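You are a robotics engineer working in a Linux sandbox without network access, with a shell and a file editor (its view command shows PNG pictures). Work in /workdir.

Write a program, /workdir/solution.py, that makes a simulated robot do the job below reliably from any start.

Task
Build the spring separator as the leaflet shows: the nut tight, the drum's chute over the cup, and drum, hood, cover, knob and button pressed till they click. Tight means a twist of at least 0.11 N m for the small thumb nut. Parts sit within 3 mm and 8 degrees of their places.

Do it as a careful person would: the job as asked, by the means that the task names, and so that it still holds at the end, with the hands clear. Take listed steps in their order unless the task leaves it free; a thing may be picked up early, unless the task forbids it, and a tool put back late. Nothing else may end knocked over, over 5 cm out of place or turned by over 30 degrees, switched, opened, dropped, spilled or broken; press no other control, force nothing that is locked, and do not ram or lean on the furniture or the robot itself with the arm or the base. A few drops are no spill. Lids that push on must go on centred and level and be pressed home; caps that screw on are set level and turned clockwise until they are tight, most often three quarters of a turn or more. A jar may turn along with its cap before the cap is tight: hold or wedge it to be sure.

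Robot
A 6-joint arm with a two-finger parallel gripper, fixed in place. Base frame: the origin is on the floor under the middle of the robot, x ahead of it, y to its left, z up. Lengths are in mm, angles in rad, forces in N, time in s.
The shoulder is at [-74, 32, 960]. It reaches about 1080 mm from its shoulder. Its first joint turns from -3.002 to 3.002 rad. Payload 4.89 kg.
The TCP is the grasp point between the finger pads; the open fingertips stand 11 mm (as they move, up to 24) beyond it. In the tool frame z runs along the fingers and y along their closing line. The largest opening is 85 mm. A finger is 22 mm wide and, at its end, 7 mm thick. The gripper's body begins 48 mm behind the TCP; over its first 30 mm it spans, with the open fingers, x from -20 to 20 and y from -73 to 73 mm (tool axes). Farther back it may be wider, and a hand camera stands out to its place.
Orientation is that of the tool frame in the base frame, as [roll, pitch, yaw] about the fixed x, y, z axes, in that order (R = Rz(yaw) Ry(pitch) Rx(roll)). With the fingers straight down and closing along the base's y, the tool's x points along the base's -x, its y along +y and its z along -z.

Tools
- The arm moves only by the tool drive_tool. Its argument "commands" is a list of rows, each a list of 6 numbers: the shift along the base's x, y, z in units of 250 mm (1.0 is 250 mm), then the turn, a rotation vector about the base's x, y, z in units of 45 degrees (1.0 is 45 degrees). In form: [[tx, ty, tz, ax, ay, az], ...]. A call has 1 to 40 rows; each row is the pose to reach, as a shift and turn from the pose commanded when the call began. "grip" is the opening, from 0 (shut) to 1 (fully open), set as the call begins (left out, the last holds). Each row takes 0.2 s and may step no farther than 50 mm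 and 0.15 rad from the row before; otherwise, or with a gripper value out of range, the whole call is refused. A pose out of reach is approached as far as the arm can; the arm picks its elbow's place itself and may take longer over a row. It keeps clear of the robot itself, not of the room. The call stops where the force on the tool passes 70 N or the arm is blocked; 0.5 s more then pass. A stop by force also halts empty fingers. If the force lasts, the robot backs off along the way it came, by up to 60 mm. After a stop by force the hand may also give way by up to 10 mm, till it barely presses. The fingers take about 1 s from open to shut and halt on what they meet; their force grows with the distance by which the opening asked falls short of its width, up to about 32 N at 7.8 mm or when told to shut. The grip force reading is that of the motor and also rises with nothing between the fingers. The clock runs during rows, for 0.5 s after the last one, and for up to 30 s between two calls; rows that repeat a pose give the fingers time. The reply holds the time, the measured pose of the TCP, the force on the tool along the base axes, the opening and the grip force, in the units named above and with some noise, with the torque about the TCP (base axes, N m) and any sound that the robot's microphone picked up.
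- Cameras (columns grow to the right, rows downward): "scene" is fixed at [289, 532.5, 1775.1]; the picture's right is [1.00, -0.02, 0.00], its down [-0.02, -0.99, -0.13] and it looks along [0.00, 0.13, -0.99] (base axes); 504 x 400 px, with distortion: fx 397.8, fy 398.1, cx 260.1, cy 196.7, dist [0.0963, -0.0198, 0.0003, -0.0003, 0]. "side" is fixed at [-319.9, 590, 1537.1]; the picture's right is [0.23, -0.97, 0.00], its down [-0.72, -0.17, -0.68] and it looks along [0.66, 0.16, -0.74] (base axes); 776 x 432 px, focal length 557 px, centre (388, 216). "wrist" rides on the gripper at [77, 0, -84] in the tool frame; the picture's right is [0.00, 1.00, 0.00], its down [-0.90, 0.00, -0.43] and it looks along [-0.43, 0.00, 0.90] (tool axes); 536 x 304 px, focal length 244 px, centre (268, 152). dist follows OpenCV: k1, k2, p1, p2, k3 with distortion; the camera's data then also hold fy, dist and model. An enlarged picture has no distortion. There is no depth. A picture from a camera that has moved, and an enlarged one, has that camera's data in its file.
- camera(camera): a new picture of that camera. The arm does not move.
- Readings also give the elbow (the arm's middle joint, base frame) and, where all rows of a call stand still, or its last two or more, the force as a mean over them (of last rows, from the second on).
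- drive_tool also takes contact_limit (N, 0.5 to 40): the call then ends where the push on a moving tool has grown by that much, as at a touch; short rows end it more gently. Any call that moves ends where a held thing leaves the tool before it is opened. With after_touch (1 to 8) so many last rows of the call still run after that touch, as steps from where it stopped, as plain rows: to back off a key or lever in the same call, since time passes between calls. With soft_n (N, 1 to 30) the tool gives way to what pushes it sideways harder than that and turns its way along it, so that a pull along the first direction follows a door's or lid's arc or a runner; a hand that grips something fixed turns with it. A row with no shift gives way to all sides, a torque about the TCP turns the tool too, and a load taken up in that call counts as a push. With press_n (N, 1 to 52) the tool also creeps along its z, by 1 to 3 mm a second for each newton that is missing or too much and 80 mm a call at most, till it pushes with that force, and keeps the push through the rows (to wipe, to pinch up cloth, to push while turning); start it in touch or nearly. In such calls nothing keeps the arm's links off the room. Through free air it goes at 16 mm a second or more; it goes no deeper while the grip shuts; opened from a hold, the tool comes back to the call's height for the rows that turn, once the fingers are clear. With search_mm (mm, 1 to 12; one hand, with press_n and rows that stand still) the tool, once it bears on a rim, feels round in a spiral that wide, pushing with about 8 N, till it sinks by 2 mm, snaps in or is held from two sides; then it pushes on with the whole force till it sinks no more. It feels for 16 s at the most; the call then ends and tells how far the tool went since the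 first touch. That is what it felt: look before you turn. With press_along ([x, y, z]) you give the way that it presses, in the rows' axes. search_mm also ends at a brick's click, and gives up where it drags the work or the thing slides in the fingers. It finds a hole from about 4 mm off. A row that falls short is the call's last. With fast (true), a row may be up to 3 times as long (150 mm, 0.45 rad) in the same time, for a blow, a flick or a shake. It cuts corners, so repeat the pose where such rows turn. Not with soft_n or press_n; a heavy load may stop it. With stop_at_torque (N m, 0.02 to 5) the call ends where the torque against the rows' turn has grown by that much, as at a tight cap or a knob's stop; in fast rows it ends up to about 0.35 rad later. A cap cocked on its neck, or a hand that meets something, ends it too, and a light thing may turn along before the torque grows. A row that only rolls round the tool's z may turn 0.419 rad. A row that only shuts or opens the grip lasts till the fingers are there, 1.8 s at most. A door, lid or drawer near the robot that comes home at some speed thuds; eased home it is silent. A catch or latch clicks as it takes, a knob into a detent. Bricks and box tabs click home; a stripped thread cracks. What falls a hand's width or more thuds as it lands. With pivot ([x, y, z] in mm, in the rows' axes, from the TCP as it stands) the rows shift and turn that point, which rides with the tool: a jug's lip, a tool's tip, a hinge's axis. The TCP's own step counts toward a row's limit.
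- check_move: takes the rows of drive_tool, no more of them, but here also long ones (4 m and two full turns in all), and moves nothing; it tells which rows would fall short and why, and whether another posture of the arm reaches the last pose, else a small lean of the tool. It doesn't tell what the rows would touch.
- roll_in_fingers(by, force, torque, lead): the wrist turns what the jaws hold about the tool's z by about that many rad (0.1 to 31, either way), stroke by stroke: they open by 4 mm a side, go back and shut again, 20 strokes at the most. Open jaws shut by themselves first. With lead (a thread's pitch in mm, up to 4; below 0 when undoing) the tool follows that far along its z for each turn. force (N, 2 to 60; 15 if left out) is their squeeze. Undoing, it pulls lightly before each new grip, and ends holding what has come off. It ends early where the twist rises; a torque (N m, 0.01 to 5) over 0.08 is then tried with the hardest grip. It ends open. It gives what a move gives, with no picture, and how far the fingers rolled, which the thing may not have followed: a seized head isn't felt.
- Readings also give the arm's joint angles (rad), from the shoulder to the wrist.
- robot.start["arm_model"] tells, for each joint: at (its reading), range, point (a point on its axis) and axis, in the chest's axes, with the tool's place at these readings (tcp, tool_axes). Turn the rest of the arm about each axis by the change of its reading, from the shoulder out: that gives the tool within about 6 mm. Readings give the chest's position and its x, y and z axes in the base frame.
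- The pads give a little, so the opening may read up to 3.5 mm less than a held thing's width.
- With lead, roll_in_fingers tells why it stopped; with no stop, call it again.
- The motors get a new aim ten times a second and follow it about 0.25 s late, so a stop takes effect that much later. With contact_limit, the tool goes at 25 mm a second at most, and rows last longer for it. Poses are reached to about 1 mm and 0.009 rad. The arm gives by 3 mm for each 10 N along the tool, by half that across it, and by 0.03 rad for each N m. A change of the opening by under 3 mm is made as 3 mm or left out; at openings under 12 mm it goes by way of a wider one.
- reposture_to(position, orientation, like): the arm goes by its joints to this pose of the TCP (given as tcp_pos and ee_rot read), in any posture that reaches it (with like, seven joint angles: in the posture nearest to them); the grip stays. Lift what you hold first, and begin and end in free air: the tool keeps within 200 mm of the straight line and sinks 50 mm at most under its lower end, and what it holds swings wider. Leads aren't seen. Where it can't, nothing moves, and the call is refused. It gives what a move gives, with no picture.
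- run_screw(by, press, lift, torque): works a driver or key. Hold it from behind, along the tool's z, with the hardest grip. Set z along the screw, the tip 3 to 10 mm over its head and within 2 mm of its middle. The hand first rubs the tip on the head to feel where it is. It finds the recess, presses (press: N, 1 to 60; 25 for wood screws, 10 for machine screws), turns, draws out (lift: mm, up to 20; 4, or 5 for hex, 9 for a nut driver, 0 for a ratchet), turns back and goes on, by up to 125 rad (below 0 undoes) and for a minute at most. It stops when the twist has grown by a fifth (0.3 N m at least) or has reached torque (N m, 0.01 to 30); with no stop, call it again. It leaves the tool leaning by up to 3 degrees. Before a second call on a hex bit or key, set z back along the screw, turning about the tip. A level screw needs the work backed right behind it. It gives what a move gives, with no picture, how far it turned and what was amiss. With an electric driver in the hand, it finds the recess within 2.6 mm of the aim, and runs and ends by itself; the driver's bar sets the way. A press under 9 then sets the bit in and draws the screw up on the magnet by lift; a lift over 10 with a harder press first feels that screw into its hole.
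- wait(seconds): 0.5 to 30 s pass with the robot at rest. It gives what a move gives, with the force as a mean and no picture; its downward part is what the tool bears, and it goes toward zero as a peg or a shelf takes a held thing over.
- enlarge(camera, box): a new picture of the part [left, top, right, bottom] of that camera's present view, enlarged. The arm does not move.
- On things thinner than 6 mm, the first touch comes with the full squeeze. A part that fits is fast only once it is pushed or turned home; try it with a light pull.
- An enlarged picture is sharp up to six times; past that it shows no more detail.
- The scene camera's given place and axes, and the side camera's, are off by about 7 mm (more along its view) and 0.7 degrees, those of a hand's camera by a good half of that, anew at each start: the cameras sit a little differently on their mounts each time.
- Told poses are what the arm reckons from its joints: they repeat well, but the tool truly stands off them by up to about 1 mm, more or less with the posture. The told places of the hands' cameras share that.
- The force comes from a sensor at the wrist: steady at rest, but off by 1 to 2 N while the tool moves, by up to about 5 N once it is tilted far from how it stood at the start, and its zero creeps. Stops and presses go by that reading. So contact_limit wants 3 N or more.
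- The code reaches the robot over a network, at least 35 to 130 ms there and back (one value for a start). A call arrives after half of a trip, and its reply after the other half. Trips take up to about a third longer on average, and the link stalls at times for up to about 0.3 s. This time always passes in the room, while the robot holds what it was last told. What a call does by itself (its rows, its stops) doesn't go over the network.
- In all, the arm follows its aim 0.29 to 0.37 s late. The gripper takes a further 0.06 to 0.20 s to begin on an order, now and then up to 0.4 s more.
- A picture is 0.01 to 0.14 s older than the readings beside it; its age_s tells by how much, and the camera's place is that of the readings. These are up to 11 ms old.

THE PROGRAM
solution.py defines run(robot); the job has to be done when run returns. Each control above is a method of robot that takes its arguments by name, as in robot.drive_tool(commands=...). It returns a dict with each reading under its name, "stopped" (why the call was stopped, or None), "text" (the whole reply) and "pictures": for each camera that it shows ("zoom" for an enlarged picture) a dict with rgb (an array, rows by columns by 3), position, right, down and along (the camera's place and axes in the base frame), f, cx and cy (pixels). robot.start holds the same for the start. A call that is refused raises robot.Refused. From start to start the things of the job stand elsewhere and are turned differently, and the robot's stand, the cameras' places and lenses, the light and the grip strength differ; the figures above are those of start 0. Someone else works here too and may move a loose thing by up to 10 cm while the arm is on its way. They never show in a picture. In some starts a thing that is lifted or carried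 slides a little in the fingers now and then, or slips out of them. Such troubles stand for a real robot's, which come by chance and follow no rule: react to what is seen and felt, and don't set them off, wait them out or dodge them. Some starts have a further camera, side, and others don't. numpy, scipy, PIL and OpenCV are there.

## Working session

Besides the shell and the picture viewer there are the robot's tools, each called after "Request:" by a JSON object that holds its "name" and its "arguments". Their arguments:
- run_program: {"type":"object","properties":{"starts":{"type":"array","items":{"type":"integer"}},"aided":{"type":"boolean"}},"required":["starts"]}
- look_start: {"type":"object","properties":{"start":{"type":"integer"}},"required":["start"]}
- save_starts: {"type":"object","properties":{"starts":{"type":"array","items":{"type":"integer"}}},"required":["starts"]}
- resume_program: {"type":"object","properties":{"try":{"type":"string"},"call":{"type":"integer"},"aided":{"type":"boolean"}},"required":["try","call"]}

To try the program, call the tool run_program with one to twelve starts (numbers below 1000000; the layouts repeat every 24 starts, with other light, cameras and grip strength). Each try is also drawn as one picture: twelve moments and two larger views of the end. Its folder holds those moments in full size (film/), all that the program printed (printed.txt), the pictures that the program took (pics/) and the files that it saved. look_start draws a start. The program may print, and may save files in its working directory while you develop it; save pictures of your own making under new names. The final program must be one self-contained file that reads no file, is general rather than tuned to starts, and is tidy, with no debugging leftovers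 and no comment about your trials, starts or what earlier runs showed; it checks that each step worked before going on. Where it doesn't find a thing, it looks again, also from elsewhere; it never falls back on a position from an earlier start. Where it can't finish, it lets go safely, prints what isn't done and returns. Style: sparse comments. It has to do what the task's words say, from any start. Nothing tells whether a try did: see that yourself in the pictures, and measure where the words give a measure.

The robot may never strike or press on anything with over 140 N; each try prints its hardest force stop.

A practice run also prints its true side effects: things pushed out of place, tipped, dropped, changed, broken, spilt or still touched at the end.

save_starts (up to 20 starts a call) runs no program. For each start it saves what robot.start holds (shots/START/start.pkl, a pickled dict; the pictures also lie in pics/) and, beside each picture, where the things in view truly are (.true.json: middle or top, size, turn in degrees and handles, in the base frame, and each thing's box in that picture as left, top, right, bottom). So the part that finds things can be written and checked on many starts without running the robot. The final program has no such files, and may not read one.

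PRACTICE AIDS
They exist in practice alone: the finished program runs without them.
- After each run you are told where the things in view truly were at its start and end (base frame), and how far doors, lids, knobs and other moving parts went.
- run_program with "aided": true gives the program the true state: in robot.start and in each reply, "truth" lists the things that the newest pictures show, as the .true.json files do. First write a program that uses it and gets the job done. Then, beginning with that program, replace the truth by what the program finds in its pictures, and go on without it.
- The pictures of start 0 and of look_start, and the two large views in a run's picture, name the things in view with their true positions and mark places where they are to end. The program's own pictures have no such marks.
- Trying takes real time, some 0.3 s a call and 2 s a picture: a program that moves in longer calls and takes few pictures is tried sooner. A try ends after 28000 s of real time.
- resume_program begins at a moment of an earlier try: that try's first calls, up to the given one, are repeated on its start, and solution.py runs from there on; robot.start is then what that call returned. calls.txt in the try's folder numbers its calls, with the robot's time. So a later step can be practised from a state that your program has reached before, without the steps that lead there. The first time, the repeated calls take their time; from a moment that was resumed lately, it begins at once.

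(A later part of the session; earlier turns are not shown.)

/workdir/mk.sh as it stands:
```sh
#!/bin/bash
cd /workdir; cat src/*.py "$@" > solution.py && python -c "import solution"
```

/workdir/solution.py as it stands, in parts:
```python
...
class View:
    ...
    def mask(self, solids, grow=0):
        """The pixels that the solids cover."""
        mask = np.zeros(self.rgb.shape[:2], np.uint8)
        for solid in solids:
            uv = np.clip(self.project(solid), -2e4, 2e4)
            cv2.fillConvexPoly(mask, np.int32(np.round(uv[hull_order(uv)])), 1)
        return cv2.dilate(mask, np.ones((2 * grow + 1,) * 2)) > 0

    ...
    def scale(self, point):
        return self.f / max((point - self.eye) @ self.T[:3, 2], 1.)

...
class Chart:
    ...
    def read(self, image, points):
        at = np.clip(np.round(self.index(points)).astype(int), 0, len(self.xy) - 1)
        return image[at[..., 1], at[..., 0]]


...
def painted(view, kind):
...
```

```bash
cd /workdir && wc src/h_job.py && head -c 29000 src/h_job.py
```

```text
  642  3606 31991 src/h_job.py


# ---------------------------------------------------------------- moving about and looking

class Worker:
    """Moves the hand about the table and keeps the room's picture up to date."""

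    def __init__(self, robot):
        self.arm, self.room = Arm(robot), Room()
        self.plan = Planner(self.arm.kin, self.room)
        self.held = None
        self.aligned = False
        self.last_seen, self.misses, self.looks = {}, [], None

    def expect(self, stopped):
        """Raises where a move did not go as planned."""
        arm, held = self.arm, self.held
        if held and (arm.width < held.grasp.width - 6 or 'left the tool' in (stopped or '')):
            arm.act('wait', seconds=1.)
            if arm.width < 3:
                self.held = None
                self.last_seen[held.step.name] = (arm.tool @ held.T)[:3, 3]
            raise Trouble('the %s slipped in the fingers' % held.step.name)
        if stopped:
            raise Trouble(stopped)

    def rise(self, by, way=Z):
        goal = self.plan.within_reach(shifted(self.arm.aim, way * by / way[2]))
        if self.arm.go(goal, step=20, settle=0) and not self.held:
            self.arm.go(goal, step=20, settle=0)

    def travel(self, goal, rise_first=False, **options):
        """Goes to a pose in free air, no higher than it must."""
        arm, held, plan = self.arm, self.held, self.plan
        hand, best = hand_balls(max(arm.width, 30)), None
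        if held:
            points = apply(held.T, held.step.shape.points[::4])
            hand = np.vstack([hand, np.c_[points, np.zeros(len(points))]])
        for lift in (0, 25, 50, 80, 120, 170):
            height = (goal[2, 3] if rise_first else min(arm.aim[2, 3], goal[2, 3])) + lift
            first, last = [plan.within_reach(shifted(T, Z * (height - T[2, 3]))) if height > T[2, 3] + 1 else T
                           for T in (arm.aim, goal)]
            across = arm.swing(first, last)
            dense = [first] + [T for a, b in zip([first, *across], across) for T in arm.line(b, 20, a)]
            least, _, foreign = plan.gaps(dense, hand, held and held.step.name)
            gap = min(least.min(), foreign.min())
            if best is None or gap > best[0] + 2:
                best = gap, first, across, last
            if gap > 16:
                break
        _, first, across, last = best
        poses = (arm.line(first) if first is not arm.aim else []) + across
        poses += arm.line(goal, start=last) if last is not goal else []
        self.expect(arm.follow(poses + [goal], **options))

    def stand_off(self, point, ahead, R=None):
        """Goes where the hand's camera has the point in clear view."""
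        R = tool_axes(self.plan.outward(point) + PI) if R is None else R
        for lift in range(0, 120, 15):
            goal = self.plan.within_reach(pose(point - R @ [15, 0, ahead] + Z * lift, R))
            if self.plan.gaps([goal], hand_balls(85), None)[0] > 30:
                break
        self.travel(goal, **{} if self.held else {'grip': 1.})

    def look(self, points=None, margin=1.25):
        view = self.arm.look(points, margin=margin)
        if self.held:
            view.hand += self.held.step.shape.at(view.tool @ self.held.T)
        return view

    def tiles(self, camera, middle, steps, half):
        """Overlapping enlarged pictures of the table."""
        lens = self.arm.lens[camera]
        axes = self.arm.tool @ self.arm.mount if camera == 'wrist' else lens.T
        ways = unit(axes[:3, :2].T * [1, 1, 0]) * np.array(half)[:, None]
        return [self.arm.look([middle + np.add((i, j), corner) @ ways for corner in square(1, 1, 0)[:, :2]], camera, 1.)
                for i in steps for j in steps]

    def park(self):
        """Takes the arm out of the scene camera's view of the work."""
        arm, room = self.arm, self.room
        eye, out = arm.lens['scene'].eye, self.plan.outward(room.base[:3, 3])

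        def worth(T):
            balls = np.vstack([arm.kin.balls(T), placed_balls(T, hand_balls(85))])
            zoom = (eye[2] - room.table) / np.maximum(eye[2] - balls[:, 2], 50)
            seen = eye[:2] + (balls[:, :2] - eye[:2]) * zoom[:, None]
            clear = (np.linalg.norm(seen - room.base[:2, 3], axis=1) - balls[:, 3] * zoom).min()
            return min(clear, 430) - apart(T[:3, 3], arm.aim[:3, 3]) / 50
        ways = np.clip(out + np.array([-.87, -.65, .65, .87]), -1.85, 1.85)
        spots = [pose(np.r_[(arm.kin.origin + level(a) * 470)[:2], room.table + 300], tool_axes(a + PI)) for a in ways]
        try:
            self.travel(max(spots, key=worth))
        except Trouble as trouble:
            if 'fell short' not in str(trouble):
                raise

    # ------------------------------------------------------------ the base

    def scene_base(self):
        """The base's pose as the scene camera shows it, or None."""
        arm, room = self.arm, self.room
        T = spot_base(arm.look(camera='scene'), [room.table] if room.table else range(620, 900, 40))
        if T is not None:
            view = arm.look(apply(T, BASE.points), 'scene', 1.5)
            T = spot_base(view, T[2, 3] + np.array([-20, 0, 20]), lift=15)
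        return T if T is not None and support(view, BASE, T, room.on_base(T)) > .55 else None

    def calibrate(self):
        """Finds the base, the table's height and the hand camera's true mount, rolling the hand over the base."""
        arm, room = self.arm, self.room
        for attempt, swing in enumerate((0, .45, -.9, .45, -.3)):
            if swing:
                about = pose(arm.kin.origin, turn(Z * swing)) @ pose(-arm.kin.origin)
                if room.base is None:
                    arm.follow(arm.swing(arm.aim, about @ arm.aim))
                else:
                    self.park()
            base = self.scene_base()
            if base is None:
                continue
            room.base, room.table, views = base, base[2, 3], []
            yaw = self.plan.outward(base[:3, 3]) + PI
            over = self.plan.within_reach(pose(base[:3, 3] + Z * 175, tool_axes(yaw)))[:3, 3]
            for roll in np.roll([0, 1.9, -1.9], attempt) * (1 - .08 * attempt):
                self.travel(pose(over, tool_axes(yaw + roll)), grip=1.)
                views.append(arm.look(apply(base, BASE.points), margin=1.3))
            tips = arm.look(apply(arm.tool, block((-11, 11), (-52, 52), (-10, 12))), margin=1.15)
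            mount, base, quality = fit_mount(views, tips, base)
            if quality > .75:
                arm.mount, room.base, room.table = mount, base, base[2, 3]
                return
        raise Trouble('the base was not found')

    def check_base(self, near=None):
        """Fits the base from where the hand is; returns a view (close on near), or None if it is not there."""
        room = self.room
        view = self.look(apply(room.base, BASE.points), margin=1.1)

        def fit(T):
            T = refine([view], BASE, T, [3, 3, 1, 0, 0, .03], blockers=room.on_base(T), reaches=(6, 4, 3, 2))
            return support(view, BASE, T, room.on_base(T)), T
        quality, T = fit(room.base)
        if quality < .82:
            others = [fit(slide_search(view, BASE, S, [X, Y], 24, room.on_base(S))[0])
                      for S in spun(room.base, np.radians([0, -3, 3, -6, 6, -9, 9]))]
            quality, T = max([(quality + .03, T), *others], key=lambda found: found[0])
            if quality < (.63 if strayed(T, room.base) < 2.5 else .8):
                return None
        room.base = T
        if near is None:
            return view
        close = self.look(apply(T, near))
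        room.base = refine([view, close], BASE, T, [1, 1, 1, 0, 0, .005], blockers=room.on_base(T), reaches=(4, 3, 2))
        return close

    def find_base(self):
        """Looks for the base from higher up, then with the scene camera."""
        room, R = self.room, self.arm.aim[:3, :3]
        for attempt in range(3):
            if attempt:
                self.park()
                self.move_base(self.scene_base())
            self.stand_off(room.base[:3, 3] + Z * DECK - R[:, 0] * 30, 220, R)
            self.move_base(spot_base(self.look(), [room.table]))
            if self.check_base():
                return
        raise Trouble('the base was not found')

    def move_base(self, T):
        if T is not None:
            self.room.base = shifted(T, Z * (self.room.table - T[2, 3]))

    # ------------------------------------------------------------ the parts

    def believable(self, kind, fits):
        """The sightings but for those that close looks have twice shown to be wrong."""
        return [(fit, T) for fit, T in fits if sum(
            kind == other and apart(apply(T, SHAPES[kind].middle), point) < 15 for other, point in self.misses) < 2]

    def survey(self, fallen=None):
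        """Finds the loose parts and the free room on the table with the scene camera."""
        arm, room = self.arm, self.room
        self.park()
        seen = self.scene_base()
        if seen is not None and not self.aligned and strayed(seen, room.base) < 40:
            arm.lens['scene'].T = room.base @ inverse(seen) @ arm.lens['scene'].T
            self.aligned = True
        elif seen is not None and strayed(seen, room.base) > 8:
            self.move_base(seen)
        views = self.tiles('scene', room.base[:3, 3], (-1.5, 0, 1.5), (180, 160))
        chart = Chart(room.base[:3, 3], 450, 2.5)
        room.loose = {name: T for name, T in room.loose.items() if is_seen_at(views, kind_of(name), T)}
        names, unseen = [step.name for step in STEPS if step.name not in {**room.built, **room.loose}], arm.bulk()
        hidden = room.bodies() + unseen
        found = {kind: self.believable(kind, sightings(views, kind, chart, room.table, hidden, kind == fallen))
                 for kind in {kind_of(name) for name in names}}
        for name, T in share_out({name: found[kind_of(name)] for name in names}, room.base[:3, 3]).items():
            room.loose[name] = resting(shape_of(name), T[:3, :3], apply(T, shape_of(name).middle), room.table)
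        room.chart = chart
        room.clutter, room.leaflet, room.edge = map_table(views, chart, room.table, room.bodies(), unseen)

    def look_around(self, step, point, least):
        """Yields the likely poses of the part around a point: on the table, on the deck or against other things."""
        room, shape, point = self.room, step.shape, np.r_[point[:2], self.room.table]
        self.stand_off(point, 240)
        views, chart = self.tiles('wrist', point, (-.7, .7), (135, 90)), Chart(point, 230, 2.5)
        fits = []
        for rise in (0, *(DECK + np.array([0, 14, 34, 54, 72, 92]))):
            floor = room.table + rise
            hidden = [body for other, T in room.things() for body in other.at(T)
                      if body[:, 2].max() > floor + 5 or other is shape]
            if rise <= DECK:
                fits += [(fit, T) for fit, T in sightings(views, step.kind, chart, floor, hidden, fallen=True)
                         if room.is_over_base(apply(T, shape.middle)) == (rise > 0)]
            fits += [(.4 + worth / 3, resting(shape, np.eye(3), xy, floor))
                     for view in views for worth, xy in blobs(view, step.kind, chart, floor, hidden, 2)
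                     if 0 < room.distance(np.r_[xy, floor + 10]) < shape.span / 2 + 5]
        fits = [(fit - apart(T[:3, 3], point) / 600, T) for fit, T in self.believable(step.kind, fits)]
        for _ in range(2):
            fit, best = max(fits, key=lambda found: found[0], default=(0, None))
            if fit > least:
                yield best
                fits = [(fit, T) for fit, T in fits if apart(*(apply(P, shape.middle) for P in (T, best))) > 25]

    def look_at_home(self, step):
        """The part's pose if it is in or over its home, else None."""
        room, shape = self.room, step.shape
        top = (room.base @ step.home)[:3, 3] + Z * (step.entry - step.seat + shape.height)
        self.stand_off(top, 70, tool_axes(self.plan.outward(top) + PI + (0, 1.2, -1.2)[len(self.misses) % 3]))
        rises = np.arange(0, step.entry - step.seat + 2, 3)
        view = self.check_base([apply(shifted(step.home, Z * z), shape.points) for z in rises])
        if view is None:
            self.find_base()
            return None
        home = room.base @ step.home
        hidden = room.hiding(view, step.name, home)
        ways = np.radians({'rotor': np.arange(0, 90, 10), 'drum': np.arange(-30, 31, 10)}.get(step.kind, [0]))
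        fits = [refine([view], shape, shifted(T, Z * z), [.4, .4, 2, 0, 0, .1 * bool(step.turns)], blockers=hidden)
                for T in spun(home, ways) for z in rises]
        fit, T = best_fit(view, step.kind, fits, hidden)
        return T if fit > .5 else None

    def guesses(self, step):
        """Yields poses (or None) for a part that is lost: from nearby, the scene camera, then all round the base."""
        room, near = self.room, self.last_seen.get(step.name)
        if near is not None:
            if apart(near, (room.base @ step.home)[:3, 3]) < 70:
                yield self.look_at_home(step)
            yield from self.look_around(step, near, .45)
        self.survey(fallen=step.kind)
        yield room.loose.get(step.name)
        yield self.look_at_home(step)
        around = pose(room.base[:3, 3], turn(Z * self.plan.outward(room.base[:3, 3])))
        for ahead, aside in ((0, 0), (-130, 0), (-110, 250), (50, 250), (130, 0), (50, -250), (-110, -250)):
            yield from self.look_around(step, apply(around, (ahead, aside, 0)), .25)

    def search(self, step):
        """Goes on looking for a part until there is a guess that is worth a close look."""
        room, self.looks = self.room, self.looks or self.guesses(step)
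        T = next((T for T in self.looks if T is not None), None)
        if T is None:
            self.looks = None
            raise Trouble('the %s was not found' % step.name)
        if step.is_home(inverse(room.base) @ T, step.rest + 2.5):
            room.built[step.name] = inverse(room.base) @ T
        else:
            room.loose[step.name] = T

    def examine(self, step, T):
        """Looks from three sides at a part that may lean on something; returns the clearest view and the pose."""
        shape, middle, views = step.shape, apply(T, step.shape.middle), []
        for roll in (1.9, 0, -1.9):
            self.stand_off(middle, 110, tool_axes(self.plan.outward(middle) + PI + roll))
            views.append(self.look(middle + circle(shape.span / 2 + 18, 0), margin=1.))
            views[-1].hand += self.room.hiding(views[-1], step.name, T)
        views.sort(key=lambda view: -np.mean(painted(view, step.kind) & ~view.mask(view.hand)) / view.scale(middle) ** 2)
        found = tumbled(views, step.kind, middle, apply(T, shape.points)[:, 2].min())
        return views[0], max(weigh(views, step.kind, T), weigh(views, step.kind, found), key=lambda fit: fit[0])[2]

    def inspect(self, step, T, first, fallen=False):
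        """A close look at a loose part; returns its pose."""
        room, shape, span = self.room, step.shape, 16 if first else 3
        points, middle, guess = apply(T, shape.points), apply(T, shape.middle), T
        view = self.look([points + way * span for way in (X, -X, Y, -Y)], margin=1.)
        hidden = room.hiding(view, step.name, T)
        fits = [settle(view, step.kind, T, hidden, 4)]
        if first:
            floor = points[:, 2].min() if room.is_over_base(middle) else room.table
            any_stance = fallen or step.kind == 'cover' or not is_upright(T)
            fits.append(identify(view, step.kind, middle, floor, hidden, any_stance, span)[1])
        fit, T = best_fit(view, step.kind, fits, hidden)
        if fallen and support(view, shape, T, hidden) < .88 and room.distance(middle, step.name) < shape.span / 2 + 10:
            view, T = self.examine(step, T if fit > .3 else guess)
            fit, hidden = best_fit(view, step.kind, [T], ())[0], ()
        if fit < .15 or support(view, shape, T, hidden) < max(.55, 1 - fit) or room.is_twin(step.name, T):
            self.lose(step, middle)
        room.loose[step.name] = T
        return T

    def lose(self, step, point):
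        self.room.loose.pop(step.name, None)
        self.room.built.pop(step.name, None)
        self.last_seen[step.name] = point
        self.misses.append((step.kind, point))
        raise Trouble('the %s is not where it should be' % step.name)


# ---------------------------------------------------------------- the job

class Builder(Worker):
    def __init__(self, robot):
        super().__init__(robot)
        self.troubles = self.presses = 0
        self.tight = False
        self.trying = []
        self.slid = np.zeros(3)

    def approach(self, step, due):
        """Takes a close look at the part from where its next move begins; returns that move."""
        T = self.room.loose[step.name]
        _, (_, grasp, start, _) = self.plan.next_move(step, T, due)
        self.trying = [start @ grasp.T] if grasp else []
        top = np.r_[apply(T, step.shape.middle)[:2], apply(T, step.shape.points)[:, 2].max()]
        self.stand_off(top, 75 + step.shape.span * .3, self.trying[0][:3, :3] if grasp else None)
        return self.plan.next_move(step, self.inspect(step, T, True, fallen=self.troubles > 0), due)

    def close_on(self, goal, width):
        """Goes down around something of this width and grips it."""
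        arm, above, opening = self.arm, self.arm.aim, self.arm.width
        self.trying = [goal]
        if arm.go(goal, step=8, contact_limit=7) and arm.tool[2, 3] > goal[2, 3] + 2:
            arm.go(above)
            raise Trouble('the fingers met something')
        arm.grip(0)
        if not -4.5 < arm.width - width < 2.5:
            arm.grip(opening)
            arm.go(above)
            raise Trouble('the fingers missed')

    def pick(self, step, grasp, T):
        arm, goal = self.arm, T @ grasp.T
        way = -goal[:3, 2] if grasp.axial else T[:3, 2]
        height = apply(T, step.shape.points)[:, 2].max() - apply(goal, Z * reach_out(grasp.width))[2]
        above = shifted(goal, way * (height + 14) / way[2])
        self.travel(self.plan.within_reach(shifted(above, Z * 15)), grip=grasp.opening / 85)
        self.expect(arm.go(above, settle=2))
        T = self.inspect(step, T, False)
        self.close_on(T @ grasp.T, grasp.width)
        self.held = Hold(step, grasp, inverse(arm.tool) @ T, self.room.loose.pop(step.name))
        self.held.T[1, 3], self.looks = inverse(grasp.T)[1, 3], None
        self.expect(arm.go(shifted(arm.aim, Z * 20), step=20, settle=0))

    def check_hold(self):
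        """Measures how the part sits in the fingers; whether it could."""
        held = self.held
        view = self.arm.look(apply(self.arm.tool @ held.T, held.step.shape.points), margin=1.4)
        quality, T = fit_held(view, held, 0)
        if quality < .85:
            slid = fit_held(view, held, 11)
            quality, T = slid if slid[0] > max(quality + .12, .65) else (quality, T)
        if quality > .6:
            held.T = inverse(view.tool) @ T
        return quality > .6

    def let_go(self):
        arm, held = self.arm, self.held
        top = apply(arm.tool @ held.T, held.step.shape.points)[:, 2].max()
        depth = top - apply(arm.tool, Z * reach_out(held.grasp.width))[2]
        self.held = None
        arm.grip(held.grasp.opening if held.grasp.axial else held.grasp.release)
        self.rise(depth + 19, -arm.aim[:3, 2] if held.grasp.axial else Z)

    def set_down(self, goal):
        """Puts the held part on the table."""
        arm, held = self.arm, self.held
        self.travel(self.plan.within_reach(shifted(goal @ inverse(held.T), Z * 45)))
        if self.check_hold():
            self.expect(arm.go(shifted(goal @ inverse(held.T), Z * 36), settle=0))
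            arm.go(shifted(goal @ inverse(held.T), Z * 6), step=6, contact_limit=8)
        arm.go(shifted(goal @ inverse(held.T), -Z * 6), step=2, contact_limit=3.5)
        self.expect(None)
        self.room.loose[held.step.name] = goal
        self.plan.moved.add(held.step.name)
        self.let_go()

    def put_back(self):
        """Sets the held part down where it was taken from, or else on a free spot."""
        held = self.held
        goals = [(held.origin, 20. * self.room.is_over_base(held.origin[:3, 3]) - 3),
                 *self.plan.places(held.step, held.origin[:3, :3])]
        cost = self.plan.costs([G @ inverse(held.T) for G, _ in goals], held.grasp.release, held.step.name)
        self.set_down(goals[np.argmin(cost + [extra for _, extra in goals])][0])

    def line_up(self, step, local):
        """Carries the part over its home (local: in the base's frame); returns its goal."""
        room, reach = self.room, 30 if step.mate else 22
        near = [circle(reach, DECK + z, *step.at) for z in (step.seat, step.entry)]
        tallest = max(body[:, 2].max() for body in BASE.bodies + room.on_base(pose()))
        lift = max(tallest + 12 - local[2, 3] - step.hover[2], 0)
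        for _ in range(6):
            lift, base = lift * (lift > 10), room.base
            tool = base @ pose(step.hover + Z * lift) @ local @ inverse(self.held.T)
            self.travel(self.plan.within_reach(shifted(tool, -tool[:3, 0] * 12)), rise_first=True)
            if not lift and not self.check_hold():
                raise Trouble('the %s is not held as it should be' % step.name)
            view = self.check_base(None if lift else near)
            if view is None:
                self.find_base()
            elif lift:
                lift = 0
            elif strayed(base, room.base) < 6:
                break
        else:
            raise Trouble('the base does not stay put')
        goal = room.base @ local
        if step.mate:
            mate, shape = room.base @ room.built[step.mate], shape_of(step.mate)
            others = [s for s in room.on_base(room.base, step.mate) if s[:, 2].max() > mate[2, 3] + shape.height]
            seen = refine([view], shape, mate, [.7, .7, .3, 0, 0, 0], blockers=others, reaches=(5, 3, 2))
            if support(view, shape, seen, others) > .5:
                goal[:3, 3] = seen[:3, 3] + Z * (goal[2, 3] - mate[2, 3])
        return goal

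    def offset(self, goal):
        """How far the held part is beside its goal, and above it."""
        point = (self.arm.tool @ self.held.T)[:3, 3]
        return apart(point, goal[:3, 3]), point[2] - goal[2, 3]

    def lower(self, step, goal):
        """Lowers the part into its home, feeling for it where it catches; whether it got there."""
        arm, room, now = self.arm, self.room, self.arm.tool @ self.held.T
        if not step.turns:
            goal = pose(goal[:3, 3], turn_between(now[:3, 2], goal[:3, 2]) @ now[:3, :3])
        tool, local, depth = goal @ inverse(self.held.T), inverse(room.base) @ goal, step.entry - step.seat
        if arm.kin.joints(shifted(tool, Z * (depth + 14)))[1] < 1:
            raise Trouble('the home of the %s is out of reach with this grasp' % step.name)
        for settling, above in enumerate((14, 8, 4)):
            self.expect(arm.go(shifted(tool, Z * (depth + above)), settle=settling))
        arm.sounds, last = '', np.inf
        for _ in range(4):
            arm.go(shifted(tool, -Z * 2), step=3, contact_limit=5)
            self.expect(None)
            if not self.check_base():
                return False
            beside, above = self.offset(room.base @ local)
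            if above < step.rest + 2.3 or above > last - 1.5 or beside > 3:
                break
            last = above
            arm.press(8, rows=2, search_mm=2.5)
            arm.press(2, rows=2)
            tool = pose(np.r_[arm.tool[:2, 3], tool[2, 3]], tool[:3, :3])
        return beside < 3 and -2.5 < above < step.rest + 2.3

    def fit(self, step, goal):
        """Puts the held part into its home."""
        arm, room = self.arm, self.room
        local, self.trying = inverse(room.base) @ goal, [goal @ self.held.grasp.T]
        for _ in range(3):
            goal = self.line_up(step, local)
            if self.lower(step, goal):
                break
            self.rise(step.entry - step.seat + 10 - self.offset(goal)[1])
        else:
            raise Trouble('the %s does not go in' % step.name)
        room.built[step.name] = local
        if step.pusher is not None:
            arm.press(16, rows=6)
            arm.press(2, rows=2)
        if step.kind == 'nut':
            self.tighten()
        self.let_go()

    def tighten(self):
        for _ in range(5):
            self.arm.roll(by=31., force=15., torque=.16, lead=1.)
            self.tight = 'rose to the torque' in self.arm.reading['text']
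            if self.tight:
                break

    def tighten_in_place(self, step):
        grasp = upright_grasps(step)[0]
        T = self.plan.best_pick(step, self.room.base @ self.room.built[step.name], grasp)[1]
        self.travel(shifted(T @ grasp.T, Z * 30), grip=grasp.opening / 85)
        self.close_on(T @ grasp.T, grasp.width)
        self.tighten()
        self.rise(30)

    def clicked(self):
        return 'snap' in self.arm.sounds or 'click' in self.arm.sounds

    def press_home(self, step):
        """Presses on the part's top with the fingertips until it clicks."""
        arm = self.arm
        top = apply(self.room.base @ self.room.built[step.name], Z * step.shape.height)
        _, tool = self.plan.press_pose(step.name, top, step.pusher, arm.aim[:3, :3])
        if np.linalg.norm(spin_between(arm.aim, tool)) > .02:
            self.travel(shifted(tool, Z * 25))
        arm.grip(step.pusher)
        self.expect(arm.go(shifted(tool, Z * (step.rest + 5)), step=10, settle=2))
        if arm.go(shifted(tool, -Z * 3), step=3, contact_limit=5):
            for force in (25, 35, 48):
                if not self.clicked():
                    arm.press(force, rows=6)
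            arm.press(2, rows=2)
            self.presses += 1
        self.rise(25)

    def finish(self, step):
        """Makes the placed part fast if it is not yet, and looks at it; whether all is well."""
        room = self.room
        if step.kind == 'nut' and not self.tight:
            self.tighten_in_place(step)
        if step.pusher is not None and not self.clicked():
            self.press_home(step)
        view = self.check_base(apply(room.built[step.name], step.shape.points))
        if view is None:
            self.find_base()
            self.lose(step, (room.base @ step.home)[:3, 3])
        T = room.base @ room.built[step.name]
        hidden = room.hiding(view, step.name, T)
        T = refine([view], step.shape, T, [1, 1, 1, .01, .01, .03 * bool(step.turns)], blockers=hidden)
        room.built[step.name] = local = inverse(room.base) @ T
        if support(view, step.shape, T, hidden) < .5 or not step.is_home(local, step.rest + 2.8):
            self.lose(step, T[:3, 3])
        if step.kind == 'nut':
            return self.tight and step.is_home(local, 2.8)
        return step.pusher is None or self.clicked() or (self.presses > 1 and step.is_home(local, 1.5))

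    def slide_base(self, shift):
        """Slides the base over the table by its empty battery holder."""
        arm, room, width = self.arm, self.room, 33.7
        ways = [pose((*HOLDER, DECK + 2.5 + reach_out(width)), tool_axes(yaw, tilt))
                for tilt in (0, .2, -.2) for yaw in (PI / 2, -PI / 2)]
        local = ways[np.argmin(self.plan.costs([room.base @ T for T in ways], 50) + [0, 0, 2, 2, 2, 2])]
        self.travel(self.plan.within_reach(shifted(room.base @ local, Z * 60)), grip=50 / 85)
        base = room.base
        if not self.check_base():
            self.find_base()
        if strayed(base, room.base) > 6:
            raise Trouble('the base has been moved')
        self.expect(arm.go(shifted(room.base @ local, Z * 20), settle=2))
        self.close_on(room.base @ local, width)
        start = arm.tool[:3, 3]
        arm.go(shifted(arm.aim, shift), step=4, settle=2, contact_limit=25)
        moved = (arm.tool[:3, 3] - start) * [1, 1, 0]
        room.base, self.slid = shifted(room.base, moved), self.slid + moved
        arm.grip(50)
        self.rise(60)
        if not self.check_base():
            self.find_base()

    def drag(self, step, tool, shift):
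        """Draws a cornered part into the open with the fingertips on its top."""
        arm, loose = self.arm, self.room.loose
        self.trying = [tool]
        self.travel(self.plan.within_reach(shifted(tool, Z * 50)), grip=0.)
        self.expect(arm.go(shifted(tool, Z * 8), step=10, settle=2, contact_limit=7))
        arm.go(shifted(tool, -Z * 5), step=2, contact_limit=4)
        arm.follow(arm.line(shifted(arm.aim, shift), step=4), press_n=5, press_along=[0., 0., -1.])
        loose[step.name] = shifted(loo
```

```bash
cd /workdir && tail -c 3200 src/h_job.py; python -m pyflakes solution.py 2>&1 | head
```

```text
mit=7))
        arm.go(shifted(tool, -Z * 5), step=2, contact_limit=4)
        arm.follow(arm.line(shifted(arm.aim, shift), step=4), press_n=5, press_along=[0., 0., -1.])
        loose[step.name] = shifted(loose[step.name], shift)
        self.rise(60)

    def carry(self, step, due=True):
        """Takes the part home or to a better place, or else makes room to take it."""
        to_home, (_, grasp, start, goal) = self.approach(step, due)
        if grasp:
            self.pick(step, grasp, start)
            if to_home:
                self.fit(step, goal)
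            else:
                self.set_down(goal)
        elif due and (neighbour := self.plan.in_the_way(step)):
            self.carry(neighbour, due=False)
        elif due and (way := self.plan.dragging(step, self.room.loose[step.name])):
            self.drag(step, *way)
        else:
            raise Trouble('there is no way to take the %s' % step.name)

    def advance(self, step):
        """Does the next thing that the step needs; whether the step is done."""
        room, slid = self.room, np.linalg.norm(self.slid)
        if self.held:
            self.put_back()
        elif step.kind == 'nut' and not self.tight and (shift := self.plan.base_shift(step)) is not None:
            self.slide_base(shift)
        elif step.name == 'rear battery' and slid > 36:
            self.slide_base(self.slid * (30 / slid - 1))
        elif step.name in room.built:
            return self.finish(step)
        elif step.name not in room.loose:
            self.search(step)
        else:
            self.carry(step)
        return False

    def complete(self, step):
        self.troubles, self.presses, self.arm.sounds, self.plan.failed, self.looks = 0, 0, '', [], None
        for _ in range(70):
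            try:
                if self.advance(step):
                    return
            except (Trouble, ValueError, cv2.error) as trouble:
                self.troubles += 6 if 'not found' in str(trouble) else 1
                self.plan.failed += self.trying
                self.trying = []
                self.back_off()
                if self.troubles > 20:
                    raise
        raise Trouble('the %s could not be made fast' % step.name)

    def back_off(self):
        room_above = self.room.table + 240 - self.arm.aim[2, 3]
        if room_above > 5:
            self.rise(min(room_above, 70))

    def retire(self):
        """Leaves the hand empty and clear of the work."""
        for _ in range(3):
            try:
                if self.held:
                    self.put_back()
            except Trouble:
                self.back_off()
        if self.held:
            self.arm.go(shifted(self.arm.aim, -Z * 250), step=8, contact_limit=4)
            self.let_go()
        if self.room.table:
            self.rise(50)


def run(robot):
    builder, left = Builder(robot), list(STEPS)
    try:
        builder.calibrate()
        builder.survey()
        while left:
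            builder.complete(left[0])
            left.pop(0)
    except Exception as trouble:
        print('Stopped: %s. Not done: %s.' % (trouble, ', '.join(step.name for step in left)))
    builder.retire()
python3.13: No module named pyflakes
```

```bash
cd /workdir && python - <<'E'
import re
p='src/h_job.py'; s=open(p).read()
old="""        views.sort(key=lambda view: -np.mean(painted(view, step.kind) & ~view.mask(view.hand)) / view.scale(middle) ** 2)
"""
new="""        views.sort(key=lambda v: -np.mean(painted(v, step.kind) & ~v.mask(v.hand)) / v.scale(middle) ** 2)
"""
assert old in s
open(p,'w').write(s.replace(old,new))
E
./mk.sh && awk 'length>120' solution.py; python - <<'E'
import ast,re,collections
src=open('/workdir/solution.py').read()
t=ast.parse(src)
words=collections.Counter(re.findall(r'[A-Za-z_]\w*',src))
for n in ast.walk(t):
    if isinstance(n,(ast.FunctionDef,ast.ClassDef)) and words[n.name]<2: print('unused def',n.name)
    if isinstance(n,ast.Attribute) and isinstance(n.ctx,ast.Store) and words[n.attr]<2: print('unused attr',n.attr)
    if isinstance(n,ast.alias) and words[(n.asname or n.name).split('.')[0]]<2: print('unused import',n.name)
for f in ast.walk(t):
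    if isinstance(f,ast.FunctionDef):
        st={x.id for x in ast.walk(f) if isinstance(x,ast.Name) and isinstance(x.ctx,ast.Store)}|{a.arg for a in f.args.args}
        ld={x.id for x in ast.walk(f) if isinstance(x,ast.Name) and isinstance(x.ctx,ast.Load)}
        u=st-ld-{'_','self'}
        if u: print(f.name,u)
for n in t.body:
    if isinstance(n,ast.Assign):
        for x in ast.walk(n):
            if isinstance(x,ast.Name) and isinstance(x.ctx,ast.Store) and words[x.id]<2: print('unused const',x.id)
print([l for l in src.splitlines() if 'open(' in l or 'print(' in l or 'truth' in l])
E
grep -n '#' solution.py
```

```text
unused def run
["        print('Stopped: %s. Not done: %s.' % (trouble, ', '.join(step.name for step in left)))"]
19:# ---------------------------------------------------------------- poses
105:# ---------------------------------------------------------------- shapes (mm, origin under the middle)
236:# ---------------------------------------------------------------- pictures and outline fitting
517:    # Rolling the hand tells all but the camera's height, which the fingertips give.
526:# ---------------------------------------------------------------- the arm
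660:            # Rows count from the commanded pose, which can only be told from where the tool stands.
732:# ---------------------------------------------------------------- what is in the way
834:# ---------------------------------------------------------------- finding things
836:# Ranges of hue, saturation and lightness.
1113:# ---------------------------------------------------------------- the steps and how to hold their parts
1249:# ---------------------------------------------------------------- planning
1443:# ---------------------------------------------------------------- moving about and looking
1538:    # ------------------------------------------------------------ the base
1614:    # ------------------------------------------------------------ the parts
1749:# ---------------------------------------------------------------- the job
```

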